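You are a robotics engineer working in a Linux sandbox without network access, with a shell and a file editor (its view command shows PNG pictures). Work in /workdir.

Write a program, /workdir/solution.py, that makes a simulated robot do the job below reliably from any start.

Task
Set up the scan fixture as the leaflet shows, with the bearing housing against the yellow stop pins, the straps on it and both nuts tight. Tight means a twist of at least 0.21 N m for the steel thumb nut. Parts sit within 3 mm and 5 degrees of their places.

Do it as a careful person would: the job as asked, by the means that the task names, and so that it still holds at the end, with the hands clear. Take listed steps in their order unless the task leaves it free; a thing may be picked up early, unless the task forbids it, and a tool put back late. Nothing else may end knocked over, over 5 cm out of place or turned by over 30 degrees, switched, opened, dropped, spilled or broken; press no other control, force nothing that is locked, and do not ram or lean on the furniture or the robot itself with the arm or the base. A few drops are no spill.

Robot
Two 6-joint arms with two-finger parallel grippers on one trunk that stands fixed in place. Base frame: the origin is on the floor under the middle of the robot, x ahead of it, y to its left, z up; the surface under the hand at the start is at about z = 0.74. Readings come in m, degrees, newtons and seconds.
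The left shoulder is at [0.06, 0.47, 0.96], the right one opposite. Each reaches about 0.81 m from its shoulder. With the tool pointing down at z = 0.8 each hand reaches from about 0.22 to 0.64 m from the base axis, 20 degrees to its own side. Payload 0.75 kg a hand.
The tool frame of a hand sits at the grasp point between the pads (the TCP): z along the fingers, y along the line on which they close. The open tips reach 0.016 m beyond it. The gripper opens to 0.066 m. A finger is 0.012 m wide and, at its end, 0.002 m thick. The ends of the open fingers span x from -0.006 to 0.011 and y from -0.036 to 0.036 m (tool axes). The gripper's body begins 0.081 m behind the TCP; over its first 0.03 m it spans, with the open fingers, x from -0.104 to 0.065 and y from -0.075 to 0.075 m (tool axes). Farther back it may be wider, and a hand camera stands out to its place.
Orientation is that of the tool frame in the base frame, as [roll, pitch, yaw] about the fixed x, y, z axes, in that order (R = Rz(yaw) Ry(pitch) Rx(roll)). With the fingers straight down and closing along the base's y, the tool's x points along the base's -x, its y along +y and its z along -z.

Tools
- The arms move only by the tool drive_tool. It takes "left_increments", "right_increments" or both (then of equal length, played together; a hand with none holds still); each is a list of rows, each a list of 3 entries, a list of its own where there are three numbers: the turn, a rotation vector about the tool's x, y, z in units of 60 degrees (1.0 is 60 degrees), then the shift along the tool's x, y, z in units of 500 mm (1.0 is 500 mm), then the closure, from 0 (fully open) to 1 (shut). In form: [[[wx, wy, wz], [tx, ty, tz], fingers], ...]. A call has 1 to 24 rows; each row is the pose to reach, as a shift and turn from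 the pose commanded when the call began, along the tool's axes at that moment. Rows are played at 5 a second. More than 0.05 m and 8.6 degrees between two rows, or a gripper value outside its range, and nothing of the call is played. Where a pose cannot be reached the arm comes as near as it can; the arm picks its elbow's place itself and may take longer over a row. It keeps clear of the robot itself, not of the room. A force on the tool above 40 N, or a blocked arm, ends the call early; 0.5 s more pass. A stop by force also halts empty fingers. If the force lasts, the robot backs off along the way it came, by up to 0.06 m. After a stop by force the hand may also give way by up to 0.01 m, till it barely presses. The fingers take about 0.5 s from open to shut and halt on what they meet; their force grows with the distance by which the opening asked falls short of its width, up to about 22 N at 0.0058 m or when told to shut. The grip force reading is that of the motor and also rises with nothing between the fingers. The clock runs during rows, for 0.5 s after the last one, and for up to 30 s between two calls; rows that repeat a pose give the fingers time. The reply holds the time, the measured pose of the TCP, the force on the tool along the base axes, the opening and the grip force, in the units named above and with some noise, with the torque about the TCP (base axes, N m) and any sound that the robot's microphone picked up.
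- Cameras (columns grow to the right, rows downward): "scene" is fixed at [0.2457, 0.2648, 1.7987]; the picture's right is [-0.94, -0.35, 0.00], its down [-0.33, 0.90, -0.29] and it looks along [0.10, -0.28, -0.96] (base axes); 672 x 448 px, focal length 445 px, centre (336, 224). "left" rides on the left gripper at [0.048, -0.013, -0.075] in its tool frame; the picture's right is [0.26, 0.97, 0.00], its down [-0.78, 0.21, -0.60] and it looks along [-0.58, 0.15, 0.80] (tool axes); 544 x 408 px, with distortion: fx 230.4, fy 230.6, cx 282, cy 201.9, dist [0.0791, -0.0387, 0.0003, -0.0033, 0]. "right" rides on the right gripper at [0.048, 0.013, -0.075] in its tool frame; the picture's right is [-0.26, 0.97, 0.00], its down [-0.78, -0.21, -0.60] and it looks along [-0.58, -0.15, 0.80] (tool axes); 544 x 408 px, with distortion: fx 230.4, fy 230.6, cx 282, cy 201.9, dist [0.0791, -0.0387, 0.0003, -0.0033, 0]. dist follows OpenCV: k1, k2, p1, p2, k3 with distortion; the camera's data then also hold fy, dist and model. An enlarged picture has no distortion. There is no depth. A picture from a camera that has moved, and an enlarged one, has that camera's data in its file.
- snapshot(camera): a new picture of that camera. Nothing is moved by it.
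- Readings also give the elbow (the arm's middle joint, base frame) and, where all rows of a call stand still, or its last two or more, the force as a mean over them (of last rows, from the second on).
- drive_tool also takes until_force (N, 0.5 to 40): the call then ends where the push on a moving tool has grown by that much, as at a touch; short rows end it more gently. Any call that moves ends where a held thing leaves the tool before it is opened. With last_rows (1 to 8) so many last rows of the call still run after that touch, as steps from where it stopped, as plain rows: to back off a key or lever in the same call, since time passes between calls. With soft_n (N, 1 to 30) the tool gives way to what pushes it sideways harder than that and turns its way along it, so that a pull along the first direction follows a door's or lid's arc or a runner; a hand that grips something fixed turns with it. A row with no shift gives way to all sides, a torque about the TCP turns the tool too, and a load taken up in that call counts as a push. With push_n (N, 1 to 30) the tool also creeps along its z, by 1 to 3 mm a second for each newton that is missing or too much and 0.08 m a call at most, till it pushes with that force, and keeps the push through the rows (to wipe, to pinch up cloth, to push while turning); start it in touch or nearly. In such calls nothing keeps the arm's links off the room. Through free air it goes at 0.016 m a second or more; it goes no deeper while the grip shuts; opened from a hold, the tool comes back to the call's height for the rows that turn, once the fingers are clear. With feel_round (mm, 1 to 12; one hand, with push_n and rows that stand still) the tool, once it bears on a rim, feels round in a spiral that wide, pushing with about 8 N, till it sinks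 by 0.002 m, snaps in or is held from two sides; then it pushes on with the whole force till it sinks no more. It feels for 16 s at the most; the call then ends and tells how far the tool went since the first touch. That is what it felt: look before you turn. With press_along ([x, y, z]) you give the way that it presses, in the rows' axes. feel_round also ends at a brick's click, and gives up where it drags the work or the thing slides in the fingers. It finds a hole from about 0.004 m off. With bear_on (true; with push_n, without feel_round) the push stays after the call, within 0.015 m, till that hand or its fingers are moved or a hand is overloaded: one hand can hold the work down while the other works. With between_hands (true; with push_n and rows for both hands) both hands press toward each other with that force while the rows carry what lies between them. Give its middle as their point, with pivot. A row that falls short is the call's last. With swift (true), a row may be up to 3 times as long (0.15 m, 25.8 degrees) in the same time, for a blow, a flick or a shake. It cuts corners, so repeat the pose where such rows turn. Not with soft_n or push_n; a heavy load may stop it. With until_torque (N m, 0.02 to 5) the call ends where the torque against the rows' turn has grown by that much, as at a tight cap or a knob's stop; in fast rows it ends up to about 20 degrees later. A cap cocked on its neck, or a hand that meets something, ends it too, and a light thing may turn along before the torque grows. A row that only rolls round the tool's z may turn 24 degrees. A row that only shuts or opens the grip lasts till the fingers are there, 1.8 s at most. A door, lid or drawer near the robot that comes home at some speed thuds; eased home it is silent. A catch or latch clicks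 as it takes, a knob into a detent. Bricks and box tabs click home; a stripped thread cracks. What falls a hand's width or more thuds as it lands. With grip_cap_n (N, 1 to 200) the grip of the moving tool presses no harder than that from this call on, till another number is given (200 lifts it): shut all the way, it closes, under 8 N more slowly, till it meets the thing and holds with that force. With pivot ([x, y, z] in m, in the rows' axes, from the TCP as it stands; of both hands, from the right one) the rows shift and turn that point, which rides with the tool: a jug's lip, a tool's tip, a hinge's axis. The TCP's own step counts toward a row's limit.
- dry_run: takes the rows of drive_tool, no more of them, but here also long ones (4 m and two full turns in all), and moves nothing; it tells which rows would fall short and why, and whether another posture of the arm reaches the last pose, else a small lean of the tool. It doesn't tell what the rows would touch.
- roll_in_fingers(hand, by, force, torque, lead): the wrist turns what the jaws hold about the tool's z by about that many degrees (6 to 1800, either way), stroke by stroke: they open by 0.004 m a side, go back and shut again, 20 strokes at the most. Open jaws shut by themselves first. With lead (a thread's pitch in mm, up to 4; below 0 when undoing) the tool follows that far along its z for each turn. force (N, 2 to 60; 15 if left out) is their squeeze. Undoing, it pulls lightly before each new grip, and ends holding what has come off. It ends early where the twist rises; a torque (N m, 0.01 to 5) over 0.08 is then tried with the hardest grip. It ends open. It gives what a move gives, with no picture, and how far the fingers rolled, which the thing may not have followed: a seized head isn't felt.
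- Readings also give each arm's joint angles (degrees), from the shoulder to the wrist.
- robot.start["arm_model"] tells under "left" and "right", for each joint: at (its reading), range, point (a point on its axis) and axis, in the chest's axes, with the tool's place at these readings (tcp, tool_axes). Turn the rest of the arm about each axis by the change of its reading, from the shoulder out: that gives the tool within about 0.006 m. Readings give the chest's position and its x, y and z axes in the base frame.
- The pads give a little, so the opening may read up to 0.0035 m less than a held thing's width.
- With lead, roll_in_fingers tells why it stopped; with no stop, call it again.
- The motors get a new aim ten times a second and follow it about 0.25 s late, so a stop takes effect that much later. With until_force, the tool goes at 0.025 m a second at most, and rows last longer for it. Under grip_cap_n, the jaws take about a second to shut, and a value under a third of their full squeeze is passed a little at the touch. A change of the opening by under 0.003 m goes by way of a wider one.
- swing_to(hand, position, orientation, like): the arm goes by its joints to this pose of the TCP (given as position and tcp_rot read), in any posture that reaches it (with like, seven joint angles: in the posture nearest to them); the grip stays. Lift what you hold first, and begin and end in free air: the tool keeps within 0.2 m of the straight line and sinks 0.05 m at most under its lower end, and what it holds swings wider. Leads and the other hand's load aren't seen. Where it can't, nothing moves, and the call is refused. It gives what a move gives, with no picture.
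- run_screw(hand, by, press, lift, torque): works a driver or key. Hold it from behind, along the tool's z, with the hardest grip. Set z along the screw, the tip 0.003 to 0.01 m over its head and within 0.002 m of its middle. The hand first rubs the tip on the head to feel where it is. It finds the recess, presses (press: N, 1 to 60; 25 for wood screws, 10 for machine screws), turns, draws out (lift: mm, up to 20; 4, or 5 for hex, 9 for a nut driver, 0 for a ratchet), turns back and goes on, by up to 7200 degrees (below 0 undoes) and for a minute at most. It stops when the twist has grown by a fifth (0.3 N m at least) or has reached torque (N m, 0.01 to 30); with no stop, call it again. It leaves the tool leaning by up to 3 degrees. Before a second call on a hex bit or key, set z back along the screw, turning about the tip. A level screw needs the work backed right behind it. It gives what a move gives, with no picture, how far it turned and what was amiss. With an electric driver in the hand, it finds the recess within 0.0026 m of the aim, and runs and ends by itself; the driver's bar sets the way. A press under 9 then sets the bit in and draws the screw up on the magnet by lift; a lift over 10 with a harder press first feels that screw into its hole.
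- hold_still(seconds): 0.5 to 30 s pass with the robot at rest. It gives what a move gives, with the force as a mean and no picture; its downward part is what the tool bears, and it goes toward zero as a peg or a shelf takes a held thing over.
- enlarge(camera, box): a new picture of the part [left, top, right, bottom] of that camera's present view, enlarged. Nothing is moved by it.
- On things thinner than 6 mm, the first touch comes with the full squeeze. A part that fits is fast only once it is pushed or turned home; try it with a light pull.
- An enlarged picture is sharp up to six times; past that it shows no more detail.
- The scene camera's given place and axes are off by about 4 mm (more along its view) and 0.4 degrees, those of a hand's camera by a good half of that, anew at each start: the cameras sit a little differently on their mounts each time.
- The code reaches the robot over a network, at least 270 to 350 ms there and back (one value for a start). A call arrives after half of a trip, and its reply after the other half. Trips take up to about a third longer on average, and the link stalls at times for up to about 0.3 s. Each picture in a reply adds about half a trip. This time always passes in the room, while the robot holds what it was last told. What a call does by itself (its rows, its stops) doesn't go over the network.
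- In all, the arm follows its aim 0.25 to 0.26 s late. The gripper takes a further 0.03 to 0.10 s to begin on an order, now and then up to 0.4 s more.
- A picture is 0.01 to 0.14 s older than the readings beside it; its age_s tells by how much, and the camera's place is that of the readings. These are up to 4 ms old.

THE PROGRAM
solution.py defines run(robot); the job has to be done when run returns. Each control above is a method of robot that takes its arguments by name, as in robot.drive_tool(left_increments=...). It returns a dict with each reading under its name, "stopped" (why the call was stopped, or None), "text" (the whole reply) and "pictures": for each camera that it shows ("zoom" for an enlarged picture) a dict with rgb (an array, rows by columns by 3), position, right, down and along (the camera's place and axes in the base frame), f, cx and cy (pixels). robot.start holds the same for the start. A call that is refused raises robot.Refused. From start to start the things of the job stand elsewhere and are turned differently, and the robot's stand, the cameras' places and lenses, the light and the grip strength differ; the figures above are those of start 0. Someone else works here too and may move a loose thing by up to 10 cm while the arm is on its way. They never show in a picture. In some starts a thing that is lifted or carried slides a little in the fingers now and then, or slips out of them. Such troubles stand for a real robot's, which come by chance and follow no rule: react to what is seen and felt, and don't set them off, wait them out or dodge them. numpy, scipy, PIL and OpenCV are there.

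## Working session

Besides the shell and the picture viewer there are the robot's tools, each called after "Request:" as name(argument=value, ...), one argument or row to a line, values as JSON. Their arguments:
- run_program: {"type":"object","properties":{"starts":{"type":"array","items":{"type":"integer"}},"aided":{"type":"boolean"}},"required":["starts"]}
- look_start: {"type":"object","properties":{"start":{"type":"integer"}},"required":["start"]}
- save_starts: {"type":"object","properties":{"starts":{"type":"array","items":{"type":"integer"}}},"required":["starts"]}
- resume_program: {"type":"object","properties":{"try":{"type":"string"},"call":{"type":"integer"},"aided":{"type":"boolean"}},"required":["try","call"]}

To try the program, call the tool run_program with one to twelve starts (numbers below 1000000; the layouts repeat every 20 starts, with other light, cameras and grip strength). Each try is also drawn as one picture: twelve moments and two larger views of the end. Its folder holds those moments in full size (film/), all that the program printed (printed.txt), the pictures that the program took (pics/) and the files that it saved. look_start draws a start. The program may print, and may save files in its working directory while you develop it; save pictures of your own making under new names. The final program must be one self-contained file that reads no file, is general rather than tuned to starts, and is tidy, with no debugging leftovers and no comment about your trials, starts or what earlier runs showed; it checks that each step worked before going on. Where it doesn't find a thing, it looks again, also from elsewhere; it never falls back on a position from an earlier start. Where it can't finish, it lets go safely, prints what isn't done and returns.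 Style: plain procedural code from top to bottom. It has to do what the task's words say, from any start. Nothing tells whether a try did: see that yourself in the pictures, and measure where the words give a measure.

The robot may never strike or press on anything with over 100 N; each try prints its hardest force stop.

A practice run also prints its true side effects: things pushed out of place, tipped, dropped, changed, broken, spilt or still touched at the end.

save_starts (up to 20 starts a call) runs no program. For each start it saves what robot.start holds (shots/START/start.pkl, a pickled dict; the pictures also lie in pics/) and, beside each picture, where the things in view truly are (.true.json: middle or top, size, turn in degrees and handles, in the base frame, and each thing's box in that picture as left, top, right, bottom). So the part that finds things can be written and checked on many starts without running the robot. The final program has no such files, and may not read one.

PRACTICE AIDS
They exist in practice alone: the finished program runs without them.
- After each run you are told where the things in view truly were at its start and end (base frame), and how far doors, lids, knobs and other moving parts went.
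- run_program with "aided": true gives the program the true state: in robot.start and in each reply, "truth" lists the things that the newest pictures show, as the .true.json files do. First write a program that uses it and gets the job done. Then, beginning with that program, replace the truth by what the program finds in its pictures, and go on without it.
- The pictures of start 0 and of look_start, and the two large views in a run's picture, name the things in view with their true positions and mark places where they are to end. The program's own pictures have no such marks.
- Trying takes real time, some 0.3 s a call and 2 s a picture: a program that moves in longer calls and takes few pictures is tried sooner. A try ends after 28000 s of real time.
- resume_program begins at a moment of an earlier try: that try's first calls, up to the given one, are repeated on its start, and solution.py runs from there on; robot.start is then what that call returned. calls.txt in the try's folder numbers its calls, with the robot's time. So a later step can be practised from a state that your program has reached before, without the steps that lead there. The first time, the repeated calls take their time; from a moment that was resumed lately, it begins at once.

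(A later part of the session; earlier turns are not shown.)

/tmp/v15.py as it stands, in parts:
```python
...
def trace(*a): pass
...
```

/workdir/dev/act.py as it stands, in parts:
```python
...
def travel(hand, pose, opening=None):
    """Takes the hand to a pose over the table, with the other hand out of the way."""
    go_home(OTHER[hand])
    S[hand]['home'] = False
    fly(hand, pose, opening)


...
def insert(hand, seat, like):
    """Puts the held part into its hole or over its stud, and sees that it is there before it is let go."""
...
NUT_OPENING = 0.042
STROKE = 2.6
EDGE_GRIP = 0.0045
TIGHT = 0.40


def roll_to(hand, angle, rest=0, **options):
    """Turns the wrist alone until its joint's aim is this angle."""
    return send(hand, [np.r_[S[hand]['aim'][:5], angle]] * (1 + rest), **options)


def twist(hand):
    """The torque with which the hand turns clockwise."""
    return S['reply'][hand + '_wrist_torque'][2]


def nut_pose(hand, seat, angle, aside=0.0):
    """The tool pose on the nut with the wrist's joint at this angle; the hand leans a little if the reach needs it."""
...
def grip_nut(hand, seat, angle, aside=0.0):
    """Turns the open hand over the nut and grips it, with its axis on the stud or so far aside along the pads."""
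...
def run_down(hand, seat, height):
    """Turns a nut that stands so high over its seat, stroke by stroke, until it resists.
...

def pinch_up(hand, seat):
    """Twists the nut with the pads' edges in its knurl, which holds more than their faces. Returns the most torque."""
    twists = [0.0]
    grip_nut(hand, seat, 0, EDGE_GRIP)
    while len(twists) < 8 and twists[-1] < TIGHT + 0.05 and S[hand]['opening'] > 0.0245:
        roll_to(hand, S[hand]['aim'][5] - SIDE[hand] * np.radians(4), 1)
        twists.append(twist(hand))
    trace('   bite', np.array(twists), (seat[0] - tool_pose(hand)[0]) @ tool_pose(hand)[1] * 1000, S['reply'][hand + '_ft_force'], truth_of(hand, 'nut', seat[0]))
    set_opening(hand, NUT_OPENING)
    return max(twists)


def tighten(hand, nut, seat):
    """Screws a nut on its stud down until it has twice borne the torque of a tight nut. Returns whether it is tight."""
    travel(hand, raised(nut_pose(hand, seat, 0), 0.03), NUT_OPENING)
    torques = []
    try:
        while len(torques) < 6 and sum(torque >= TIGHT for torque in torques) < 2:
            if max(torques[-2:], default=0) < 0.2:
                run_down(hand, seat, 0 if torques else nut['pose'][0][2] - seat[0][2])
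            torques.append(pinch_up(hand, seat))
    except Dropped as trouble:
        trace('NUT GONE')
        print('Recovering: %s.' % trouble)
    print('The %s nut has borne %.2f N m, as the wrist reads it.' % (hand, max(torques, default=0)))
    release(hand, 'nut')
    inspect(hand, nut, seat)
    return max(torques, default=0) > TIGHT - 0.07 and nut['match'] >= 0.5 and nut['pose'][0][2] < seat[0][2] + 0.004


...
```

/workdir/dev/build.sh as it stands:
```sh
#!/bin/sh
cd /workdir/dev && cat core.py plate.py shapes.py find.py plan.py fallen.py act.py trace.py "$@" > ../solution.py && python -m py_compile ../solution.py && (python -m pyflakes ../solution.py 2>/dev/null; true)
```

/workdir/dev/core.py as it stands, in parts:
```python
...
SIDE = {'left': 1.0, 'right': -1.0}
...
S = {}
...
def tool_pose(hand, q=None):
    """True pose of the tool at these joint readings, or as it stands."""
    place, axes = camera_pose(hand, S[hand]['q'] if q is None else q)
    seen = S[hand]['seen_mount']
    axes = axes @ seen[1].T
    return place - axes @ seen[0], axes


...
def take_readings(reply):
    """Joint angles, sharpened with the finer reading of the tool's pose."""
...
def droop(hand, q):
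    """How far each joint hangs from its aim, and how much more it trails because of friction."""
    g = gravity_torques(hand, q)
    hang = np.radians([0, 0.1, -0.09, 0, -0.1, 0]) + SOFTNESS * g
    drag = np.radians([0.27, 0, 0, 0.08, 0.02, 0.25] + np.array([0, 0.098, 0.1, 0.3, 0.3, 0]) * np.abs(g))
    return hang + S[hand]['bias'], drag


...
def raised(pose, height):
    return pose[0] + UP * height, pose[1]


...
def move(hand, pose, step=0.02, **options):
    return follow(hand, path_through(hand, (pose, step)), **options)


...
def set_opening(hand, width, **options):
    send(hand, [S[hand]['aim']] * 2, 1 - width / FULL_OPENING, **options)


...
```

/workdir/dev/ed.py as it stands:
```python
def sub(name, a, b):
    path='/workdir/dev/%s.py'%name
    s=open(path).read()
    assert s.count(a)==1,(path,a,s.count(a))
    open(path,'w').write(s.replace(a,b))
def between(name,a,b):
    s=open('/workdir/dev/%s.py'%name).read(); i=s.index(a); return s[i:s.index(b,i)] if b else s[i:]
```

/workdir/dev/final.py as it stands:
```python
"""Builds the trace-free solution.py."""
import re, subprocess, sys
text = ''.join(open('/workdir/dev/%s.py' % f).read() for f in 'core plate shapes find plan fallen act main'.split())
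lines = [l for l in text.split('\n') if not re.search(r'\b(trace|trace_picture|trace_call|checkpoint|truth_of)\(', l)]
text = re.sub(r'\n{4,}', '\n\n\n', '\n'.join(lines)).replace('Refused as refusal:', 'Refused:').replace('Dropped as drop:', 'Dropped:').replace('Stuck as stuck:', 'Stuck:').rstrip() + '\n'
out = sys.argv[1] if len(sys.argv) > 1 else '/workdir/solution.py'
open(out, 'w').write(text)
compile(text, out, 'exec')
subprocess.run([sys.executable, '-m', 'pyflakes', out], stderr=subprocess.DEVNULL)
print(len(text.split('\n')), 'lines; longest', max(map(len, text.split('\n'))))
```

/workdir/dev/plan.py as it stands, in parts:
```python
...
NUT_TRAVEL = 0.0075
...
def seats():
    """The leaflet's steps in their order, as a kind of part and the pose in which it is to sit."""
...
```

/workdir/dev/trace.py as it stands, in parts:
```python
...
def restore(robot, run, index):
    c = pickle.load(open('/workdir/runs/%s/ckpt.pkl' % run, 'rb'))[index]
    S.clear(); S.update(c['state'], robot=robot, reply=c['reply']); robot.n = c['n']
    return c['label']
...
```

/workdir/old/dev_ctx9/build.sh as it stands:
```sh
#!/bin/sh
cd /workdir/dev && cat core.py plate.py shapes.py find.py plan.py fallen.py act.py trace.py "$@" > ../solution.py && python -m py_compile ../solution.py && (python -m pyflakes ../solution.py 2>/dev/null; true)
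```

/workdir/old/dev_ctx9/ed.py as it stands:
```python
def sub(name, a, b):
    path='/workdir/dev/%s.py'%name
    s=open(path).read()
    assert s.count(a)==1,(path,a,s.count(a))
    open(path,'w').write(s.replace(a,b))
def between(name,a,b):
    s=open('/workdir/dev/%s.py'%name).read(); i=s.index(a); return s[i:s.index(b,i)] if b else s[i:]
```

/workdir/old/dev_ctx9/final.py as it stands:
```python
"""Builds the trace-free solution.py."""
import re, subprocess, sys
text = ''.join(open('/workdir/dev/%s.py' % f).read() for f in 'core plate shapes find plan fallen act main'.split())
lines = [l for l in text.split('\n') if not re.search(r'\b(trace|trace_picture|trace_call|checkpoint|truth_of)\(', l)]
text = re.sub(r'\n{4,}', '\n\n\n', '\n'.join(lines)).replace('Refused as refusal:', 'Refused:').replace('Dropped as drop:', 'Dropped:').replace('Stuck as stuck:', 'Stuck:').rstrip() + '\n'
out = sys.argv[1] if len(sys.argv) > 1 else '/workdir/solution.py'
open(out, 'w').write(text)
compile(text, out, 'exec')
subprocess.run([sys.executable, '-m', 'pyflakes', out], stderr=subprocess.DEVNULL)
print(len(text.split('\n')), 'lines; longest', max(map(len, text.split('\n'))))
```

```bash
cd /workdir && cp old/final_ctx9b.py solution.py && grep -h "BITE\|shift\|Error\|Trouble" $(ls -d runs/* | tail -1)/trace.txt
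```

```text
1213.3 shift [-1.25  0.77  0.11]
1235.5 BITE angle    0 aside 4.5 shut 26.1 end 24.1 max 0.41 [0.41 0.27 0.27 0.39]
1254.2 BITE angle    6 aside 4.5 shut 25.3 end 24.1 max 0.19 [0.19 0.16]
1265.4 BITE angle   12 aside 4.5 shut 24.6 end 24.0 max 0.16 [0.16]
1283.0 BITE angle   -6 aside 4.5 shut 25.8 end 24.1 max 0.25 [0.25 0.09]
1294.9 BITE angle   50 aside 4.5 shut 25.4 end 24.5 max 0.17 [0.17]
1307.0 BITE angle  -50 aside 4.5 shut 25.1 end 23.9 max 0.31 [0.31 0.22]
1318.5 BITE angle    0 aside 3.5 shut 26.2 end 24.2 max 0.20 [0.2  0.17]
1334.4 BITE angle    6 aside 3.5 shut 25.7 end 24.4 max 0.38 [0.19 0.38 0.27]
1355.1 BITE angle   12 aside 3.5 shut 26.0 end 24.1 max 0.34 [0.18 0.19 0.34 0.26]
1365.6 BITE angle   -6 aside 3.5 shut 25.3 end 24.2 max 0.24 [0.24 0.21]
1377.2 BITE angle   50 aside 3.5 shut 25.4 end 24.3 max 0.15 [0.09 0.15]
1389.7 BITE angle  -50 aside 3.5 shut 26.3 end 24.5 max 0.17 [0.16 0.17]
1410.9 BITE angle    0 aside 2.5 shut 26.4 end 24.4 max 0.32 [0.24 0.32 0.23 0.28]
1424.3 BITE angle    6 aside 2.5 shut 25.9 end 24.0 max 0.27 [0.21 0.26 0.26 0.27]
1437.8 BITE angle   12 aside 2.5 shut 26.3 end 24.8 max 0.55 [0.16 0.24 0.13 0.55]
1451.7 BITE angle   -6 aside 2.5 shut 26.5 end 24.3 max 0.43 [0.3  0.22 0.28 0.43]
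1469.2 BITE angle   50 aside 2.5 shut 25.9 end 24.3 max 0.27 [0.17 0.08 0.27]
1487.8 BITE angle  -50 aside 2.5 shut 26.7 end 24.5 max 0.37 [0.23 0.24 0.16 0.17 0.21 0.37 0.17]
1501.3 BITE angle    0 aside 1.5 shut 26.4 end 25.8 max 0.47 [0.17 0.26 0.47]
1517.1 BITE angle    6 aside 1.5 shut 26.2 end 24.5 max 0.30 [0.15 0.27 0.25 0.28 0.3 ]
1536.4 BITE angle   12 aside 1.5 shut 26.8 end 25.4 max 0.40 [0.27 0.2  0.19 0.28 0.31 0.4  0.3 ]
1552.3 BITE angle   -6 aside 1.5 shut 26.6 end 25.2 max 0.45 [0.21 0.15 0.27 0.19 0.29 0.45]
1574.0 BITE angle   50 aside 1.5 shut 26.4 end 23.7 max 0.30 [0.16 0.2  0.09 0.27 0.3  0.25]
1592.1 BITE angle  -50 aside 1.5 shut 26.8 end 25.8 max 0.28 [0.18 0.23 0.28 0.16 0.2  0.24 0.15]
1608.6 BITE angle    0 aside 4.5 shut 25.7 end 24.3 max 0.18 [0.04 0.18]
1620.7 BITE angle    6 aside 4.5 shut 25.6 end 24.1 max 0.30 [0.22 0.17 0.3 ]
1633.0 BITE angle   12 aside 4.5 shut 25.7 end 24.0 max 0.35 [0.27 0.23 0.35]
1646.2 BITE angle   -6 aside 4.5 shut 25.9 end 25.5 max 0.46 [0.46]
1655.4 BITE angle   50 aside 4.5 shut 24.5 end 24.5 max 0.00 []
1671.6 BITE angle  -50 aside 4.5 shut 25.9 end 24.2 max 0.25 [0.25 0.19 0.15]
1685.5 BITE angle    0 aside 3.5 shut 25.7 end 24.2 max 0.41 [0.19 0.41 0.24]
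1702.4 BITE angle    6 aside 3.5 shut 26.2 end 24.3 max 0.27 [0.11 0.23 0.27 0.2 ]
1717.4 BITE angle   12 aside 3.5 shut 26.4 end 25.1 max 0.51 [0.33 0.15 0.17 0.25 0.51]
1731.4 BITE angle   -6 aside 3.5 shut 26.2 end 24.1 max 0.33 [0.11 0.2  0.21 0.33]
1745.5 BITE angle   50 aside 3.5 shut 25.8 end 24.0 max 0.44 [0.19 0.21 0.44 0.29]
1761.5 BITE angle  -50 aside 3.5 shut 26.2 end 24.5 max 0.29 [0.22 0.29 0.16 0.11]
1781.1 BITE angle    0 aside 2.5 shut 26.3 end 24.5 max 0.43 [0.23 0.31 0.43 0.3  0.29 0.31]
1795.0 BITE angle    6 aside 2.5 shut 26.3 end 24.2 max 0.31 [0.1  0.21 0.2  0.31]
1814.2 BITE angle   12 aside 2.5 shut 26.7 end 24.0 max 0.37 [0.25 0.28 0.19 0.23 0.24 0.31 0.37]
1829.0 BITE angle   -6 aside 2.5 shut 26.3 end 24.4 max 0.41 [0.29 0.41 0.17 0.26 0.34]
1842.5 BITE angle   50 aside 2.5 shut 26.0 end 24.2 max 0.36 [0.16 0.18 0.36]
1859.8 BITE angle  -50 aside 2.5 shut 26.4 end 24.5 max 0.45 [0.18 0.24 0.4  0.15 0.25 0.45]
1875.2 BITE angle    0 aside 1.5 shut 26.1 end 24.3 max 0.43 [0.26 0.23 0.43 0.37 0.35]
1891.3 BITE angle    6 aside 1.5 shut 26.3 end 24.1 max 0.35 [0.32 0.22 0.23 0.22 0.3  0.35]
1918.3 BITE angle   12 aside 1.5 shut 26.4 end 25.1 max 0.34 [0.21 0.23 0.08 0.13 0.28 0.34 0.2 ]
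1933.0 BITE angle   -6 aside 1.5 shut 26.3 end 24.5 max 0.33 [0.21 0.08 0.24 0.33 0.2 ]
1947.8 BITE angle   50 aside 1.5 shut 26.4 end 24.2 max 0.23 [0.19 0.17 0.11 0.23]
1967.5 BITE angle  -50 aside 1.5 shut 26.9 end 26.1 max 0.25 [0.16 0.14 0.18 0.25 0.12 0.19 0.21]
```

```bash
cd /workdir && cp dev/act.py old/act_ctx9b.py && python - <<'EOF'
import sys; sys.path.insert(0,'dev')
from ed import *
old=between('act','def pinch_up(hand, seat):',"    except Dropped as trouble:\n        trace('NUT GONE')")
new='''def pinch_up(hand, seat, aside):
    """Twists the nut with the pads' edges in its knurl, which holds more than their faces.

    Returns the most torque, and whether the pads slid off the nut's rim."""
    twists = [0.0]
    grip_nut(hand, seat, 0, aside)
    while len(twists) < 8 and twists[-1] < TIGHT + 0.05 and S[hand]['opening'] > OFF_THE_RIM:
        roll_to(hand, S[hand]['aim'][5] - SIDE[hand] * np.radians(4), 1)
        twists.append(twist(hand))
    slid_off = S[hand]['opening'] <= OFF_THE_RIM
    trace('   bite', np.array(twists), (seat[0] - tool_pose(hand)[0]) @ tool_pose(hand)[1] * 1000, 'aside', aside, slid_off)
    set_opening(hand, NUT_OPENING)
    return max(twists), slid_off


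def tighten(hand, nut, seat):
    """Screws a nut on its stud down until it has twice borne the torque of a tight nut. Returns whether it is tight."""
    travel(hand, raised(nut_pose(hand, seat, 0), 0.03), NUT_OPENING)
    torques, aside = [], EDGE_GRIP
    try:
        while len(torques) < 12 and sum(torque >= TIGHT for torque in torques) < 2:
            if max(torques[-2:], default=0) < 0.2:
                run_down(hand, seat, 0 if torques else nut['pose'][0][2] - seat[0][2])
            torque, slid_off = pinch_up(hand, seat, aside)
            torques.append(torque)
            if torque < TIGHT:
                aside = np.clip(aside + (-0.001 if slid_off else 0.0005), 0.0015, EDGE_GRIP + 0.001)
'''
sub('act',old,new)
sub('act',"EDGE_GRIP = 0.0045\n","EDGE_GRIP = 0.0045\nOFF_THE_RIM = 0.0245\n")
EOF
cat > dev/e13.py <<'EOF'
def main(robot):
    global inspect
    hand = 'left'
    restore(robot, '024_start130', 16)
    take_readings(robot.start)
    S[hand].update(held=None, load=0.0, closure=1.0, synced=False, home=False, aim=S[hand]['q'] - droop(hand, S[hand]['q'])[0])
    seat = raised([s for k, s in seats() if k == 'nut'][0], -NUT_TRAVEL)
    shift = tool_pose(hand)[0] - nut_pose(hand, seat, 0, EDGE_GRIP)[0]
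    seat = (seat[0] + shift, seat[1])
    set_opening(hand, NUT_OPENING)
    move(hand, raised(tool_pose(hand), 0.04), 0.008)
    inspect = lambda *a: None
    for rep in range(5):
        trace('TIGHT', tighten(hand, dict(pose=seat, match=1), seat))
EOF
sh dev/build.sh e13.py
```

```text
(no output)
```

Request:
resume_program(
  try="026_start150",
  call=557,
)

```text
start 150: the program ran to its end; ended at 1655 s after 270 calls; force stops 0; side effects: none; picture: runs/029_start150/film.png
truly, at the start (base frame, m): red standoff middle [0.493, 0.307, 0.769], turned -92.0 degrees; rest button middle [0.443, 0.309, 0.762], turned -92.0 degrees; yellow stop pin middle [0.416, -0.175, 0.781], turned -106.0 degrees; red standoff middle [0.491, 0.259, 0.769], turned -92.0 degrees; rest button middle [0.441, 0.261, 0.762], turned -92.0 degrees; yellow stop pin middle [0.403, -0.221, 0.781], turned -106.0 degrees; red standoff middle [0.489, 0.211, 0.769], turned -92.0 degrees; rest button middle [0.439, 0.213, 0.762], turned -92.0 degrees; yellow stop pin middle [0.39, -0.267, 0.781], turned -106.0 degrees; white target post middle [0.368, -0.161, 0.774], turned -106.0 degrees; white target post middle [0.355, -0.207, 0.774], turned -106.0 degrees; white target post middle [0.342, -0.254, 0.774], turned -106.0 degrees; white target post middle [0.328, -0.3, 0.774], turned -106.0 degrees; bearing housing middle [0.637, 0.282, 0.76], turned -86.0 degrees; clamp sleeve middle [0.609, -0.214, 0.762], turned -92.0 degrees; green clamp strap middle [0.68, -0.217, 0.745], turned -105.0 degrees
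truly, at the end (base frame, m): yellow stop pin middle [0.638, -0.04, 0.776], turned -141.0 degrees; yellow stop pin middle [0.598, 0.081, 0.777], turned -70.0 degrees; yellow stop pin middle [0.638, 0.04, 0.776], turned -79.0 degrees; white target post middle [0.368, -0.161, 0.774], turned -106.0 degrees; white target post middle [0.355, -0.207, 0.774], turned -106.0 degrees; white target post middle [0.342, -0.254, 0.774], turned -106.0 degrees; white target post middle [0.328, -0.3, 0.774], turned -106.0 degrees; bearing housing middle [0.558, 0.001, 0.814], turned -90.0 degrees; green clamp strap middle [0.518, 0.081, 0.805], turned -92.0 degrees; clamp sleeve middle [0.518, 0.1, 0.778], turned -51.0 degrees; green clamp strap middle [0.518, -0.081, 0.805], turned 90.0 degrees; steel thumb nut middle [0.518, 0.1, 0.818], turned -83.0 degrees; steel thumb nut middle [0.604, -0.325, 0.748], turned -99.0 degrees; short peg block middle [0.466, 0.26, 0.75], turned -92.0 degrees; long peg block middle [0.372, -0.237, 0.75], turned -106.0 degrees; leaflet middle [0.831, -0.047, 0.873], turned -87.0 degrees
The left nut has borne 0.45 N m, as the wrist reads it.
The left nut has borne 0.53 N m, as the wrist reads it.
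The left nut has borne 0.56 N m, as the wrist reads it.
The left nut has borne 0.53 N m, as the wrist reads it.
The left nut has borne 0.47 N m, as the wrist reads it.
```

```bash
cd /workdir && cp old/final_ctx9b.py solution.py && grep -h "bite\|TIGHT\|stroke\|Error\|Trouble" $(ls -d runs/* | tail -1)/trace.txt
```

```text
1231.4    stroke 142 -0.26 0.0273 [ 1.69  3.44 22.37]
1246.5    bite [0.   0.21 0.27 0.22] [-7.24 -0.04 22.3 ] aside 0.0045 True
1260.0    bite [0.   0.28 0.23 0.28 0.45] [-7.34  0.07 23.27] aside 0.0034999999999999996 True
1273.7    bite [0.   0.15 0.26 0.21 0.25] [-6.84  0.01 22.2 ] aside 0.0034999999999999996 True
1287.3    bite [0.   0.11 0.16 0.26 0.32] [-6.91 -0.13 24.67] aside 0.0024999999999999996 True
1304.6    bite [0.   0.19 0.22 0.22 0.23 0.26 0.33 0.42] [-5.43 -0.27 22.93] aside 0.0015 False
1310.3 TIGHT True
1322.3    stroke 145 -0.27 0.0265 [ 3.11 -2.49 21.93]
1334.5    bite [0.   0.53] [-5.45  0.22 22.04] aside 0.0045 False
1351.8    bite [0.   0.4  0.18] [-6.26  0.1  24.62] aside 0.0045 True
1357.5 TIGHT True
1371.7    stroke 45 -0.07 0.0001 [-14.75  -5.02  25.98]
1387.5    bite [0.   0.06 0.18 0.23 0.29] [-7.14 -0.37 23.62] aside 0.0045 True
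1402.3    bite [0.   0.3  0.22 0.29 0.19] [-6.96 -0.22 24.43] aside 0.0034999999999999996 True
1415.8    bite [0.   0.26 0.42 0.3  0.27] [-6.92 -0.17 22.77] aside 0.0024999999999999996 True
1431.8    bite [0.   0.26 0.09 0.17 0.23 0.29 0.17] [-7.73  0.1  24.24] aside 0.0024999999999999996 True
1448.0    bite [0.   0.18 0.09 0.24 0.3  0.34 0.56] [-7.35 -0.06 23.01] aside 0.0015 True
1453.9 TIGHT True
1466.3    stroke 144 -0.32 0.0263 [ 3.02 -3.76 23.43]
1480.8    bite [0.   0.18 0.3 ] [-6.19 -0.09 22.75] aside 0.0045 True
1492.2    bite [0.   0.15 0.49] [-5.14  0.05 23.54] aside 0.0034999999999999996 False
1503.3    bite [0.   0.1  0.53] [-5.77  0.15 22.4 ] aside 0.0034999999999999996 False
1509.0 TIGHT True
1530.2    stroke 144 -0.3 0.0262 [ 3.21 -4.19 25.25]
1545.4    bite [0.   0.16 0.27 0.21] [-7.64  0.12 23.48] aside 0.0045 True
1558.0    bite [0.   0.14 0.45] [-5.66  0.32 22.35] aside 0.0034999999999999996 False
1572.0    bite [0.   0.18 0.33 0.24 0.32] [-6.77 -0.39 23.5 ] aside 0.0034999999999999996 True
1589.2    bite [0.   0.19 0.15 0.21 0.3 ] [-6.53 -0.2  24.58] aside 0.0024999999999999996 True
1609.8    bite [0.   0.15 0.29 0.26 0.35 0.29 0.27] [-6.71 -0.14 22.5 ] aside 0.0015 True
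1631.3    bite [0.   0.17 0.31 0.37 0.2  0.27 0.22 0.17] [-7.32 -0.29 24.37] aside 0.0015 True
1648.5    bite [0.   0.28 0.33 0.47] [-4.96  0.05 23.91] aside 0.0015 False
1654.4 TIGHT True
```

```bash
cd /workdir && python dev/final.py && python dev/lint.py; diff old/final_ctx9b.py solution.py; cp solution.py old/final_ctx10.py; md5sum solution.py
```

```text
2013 lines; longest 120
1801a1802
> OFF_THE_RIM = 0.0245
1864,1865c1865,1868
< def pinch_up(hand, seat):
<     """Twists the nut with the pads' edges in its knurl, which holds more than their faces. Returns the most torque."""
---
> def pinch_up(hand, seat, aside):
>     """Twists the nut with the pads' edges in its knurl, which holds more than their faces.
> 
>     Returns the most torque, and whether the pads slid off the nut's rim."""
1867,1868c1870,1871
<     grip_nut(hand, seat, 0, EDGE_GRIP)
<     while len(twists) < 8 and twists[-1] < TIGHT + 0.05 and S[hand]['opening'] > 0.0245:
---
>     grip_nut(hand, seat, 0, aside)
>     while len(twists) < 8 and twists[-1] < TIGHT + 0.05 and S[hand]['opening'] > OFF_THE_RIM:
1870a1874
>     slid_off = S[hand]['opening'] <= OFF_THE_RIM
1872c1876
<     return max(twists)
---
>     return max(twists), slid_off
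1878c1882
<     torques = []
---
>     torques, aside = [], EDGE_GRIP
1880c1884
<         while len(torques) < 6 and sum(torque >= TIGHT for torque in torques) < 2:
---
>         while len(torques) < 12 and sum(torque >= TIGHT for torque in torques) < 2:
1883c1887,1890
<             torques.append(pinch_up(hand, seat))
---
>             torque, slid_off = pinch_up(hand, seat, aside)
>             torques.append(torque)
>             if torque < TIGHT:
>                 aside = np.clip(aside + (-0.001 if slid_off else 0.0005), 0.0015, EDGE_GRIP + 0.001)
c5bc24611db25be3c456ae6eee2acf40  solution.py
Traceback (most recent call last):
  File "/workdir/dev/lint.py", line 2, in <module>
    src = open(sys.argv[1]).read(); tree = ast.parse(src)
               ~~~~~~~~^^^
IndexError: list index out of range
```

```bash
cd /workdir && python dev/lint.py solution.py; grep -n -i "open(\|trace\|pickle\|truth" solution.py | head
```

```text
unused top: ['run'] twice: []
undefined top row
undefined top column
undefined top cell
undefined top low
undefined top high
long lines []
[]
```

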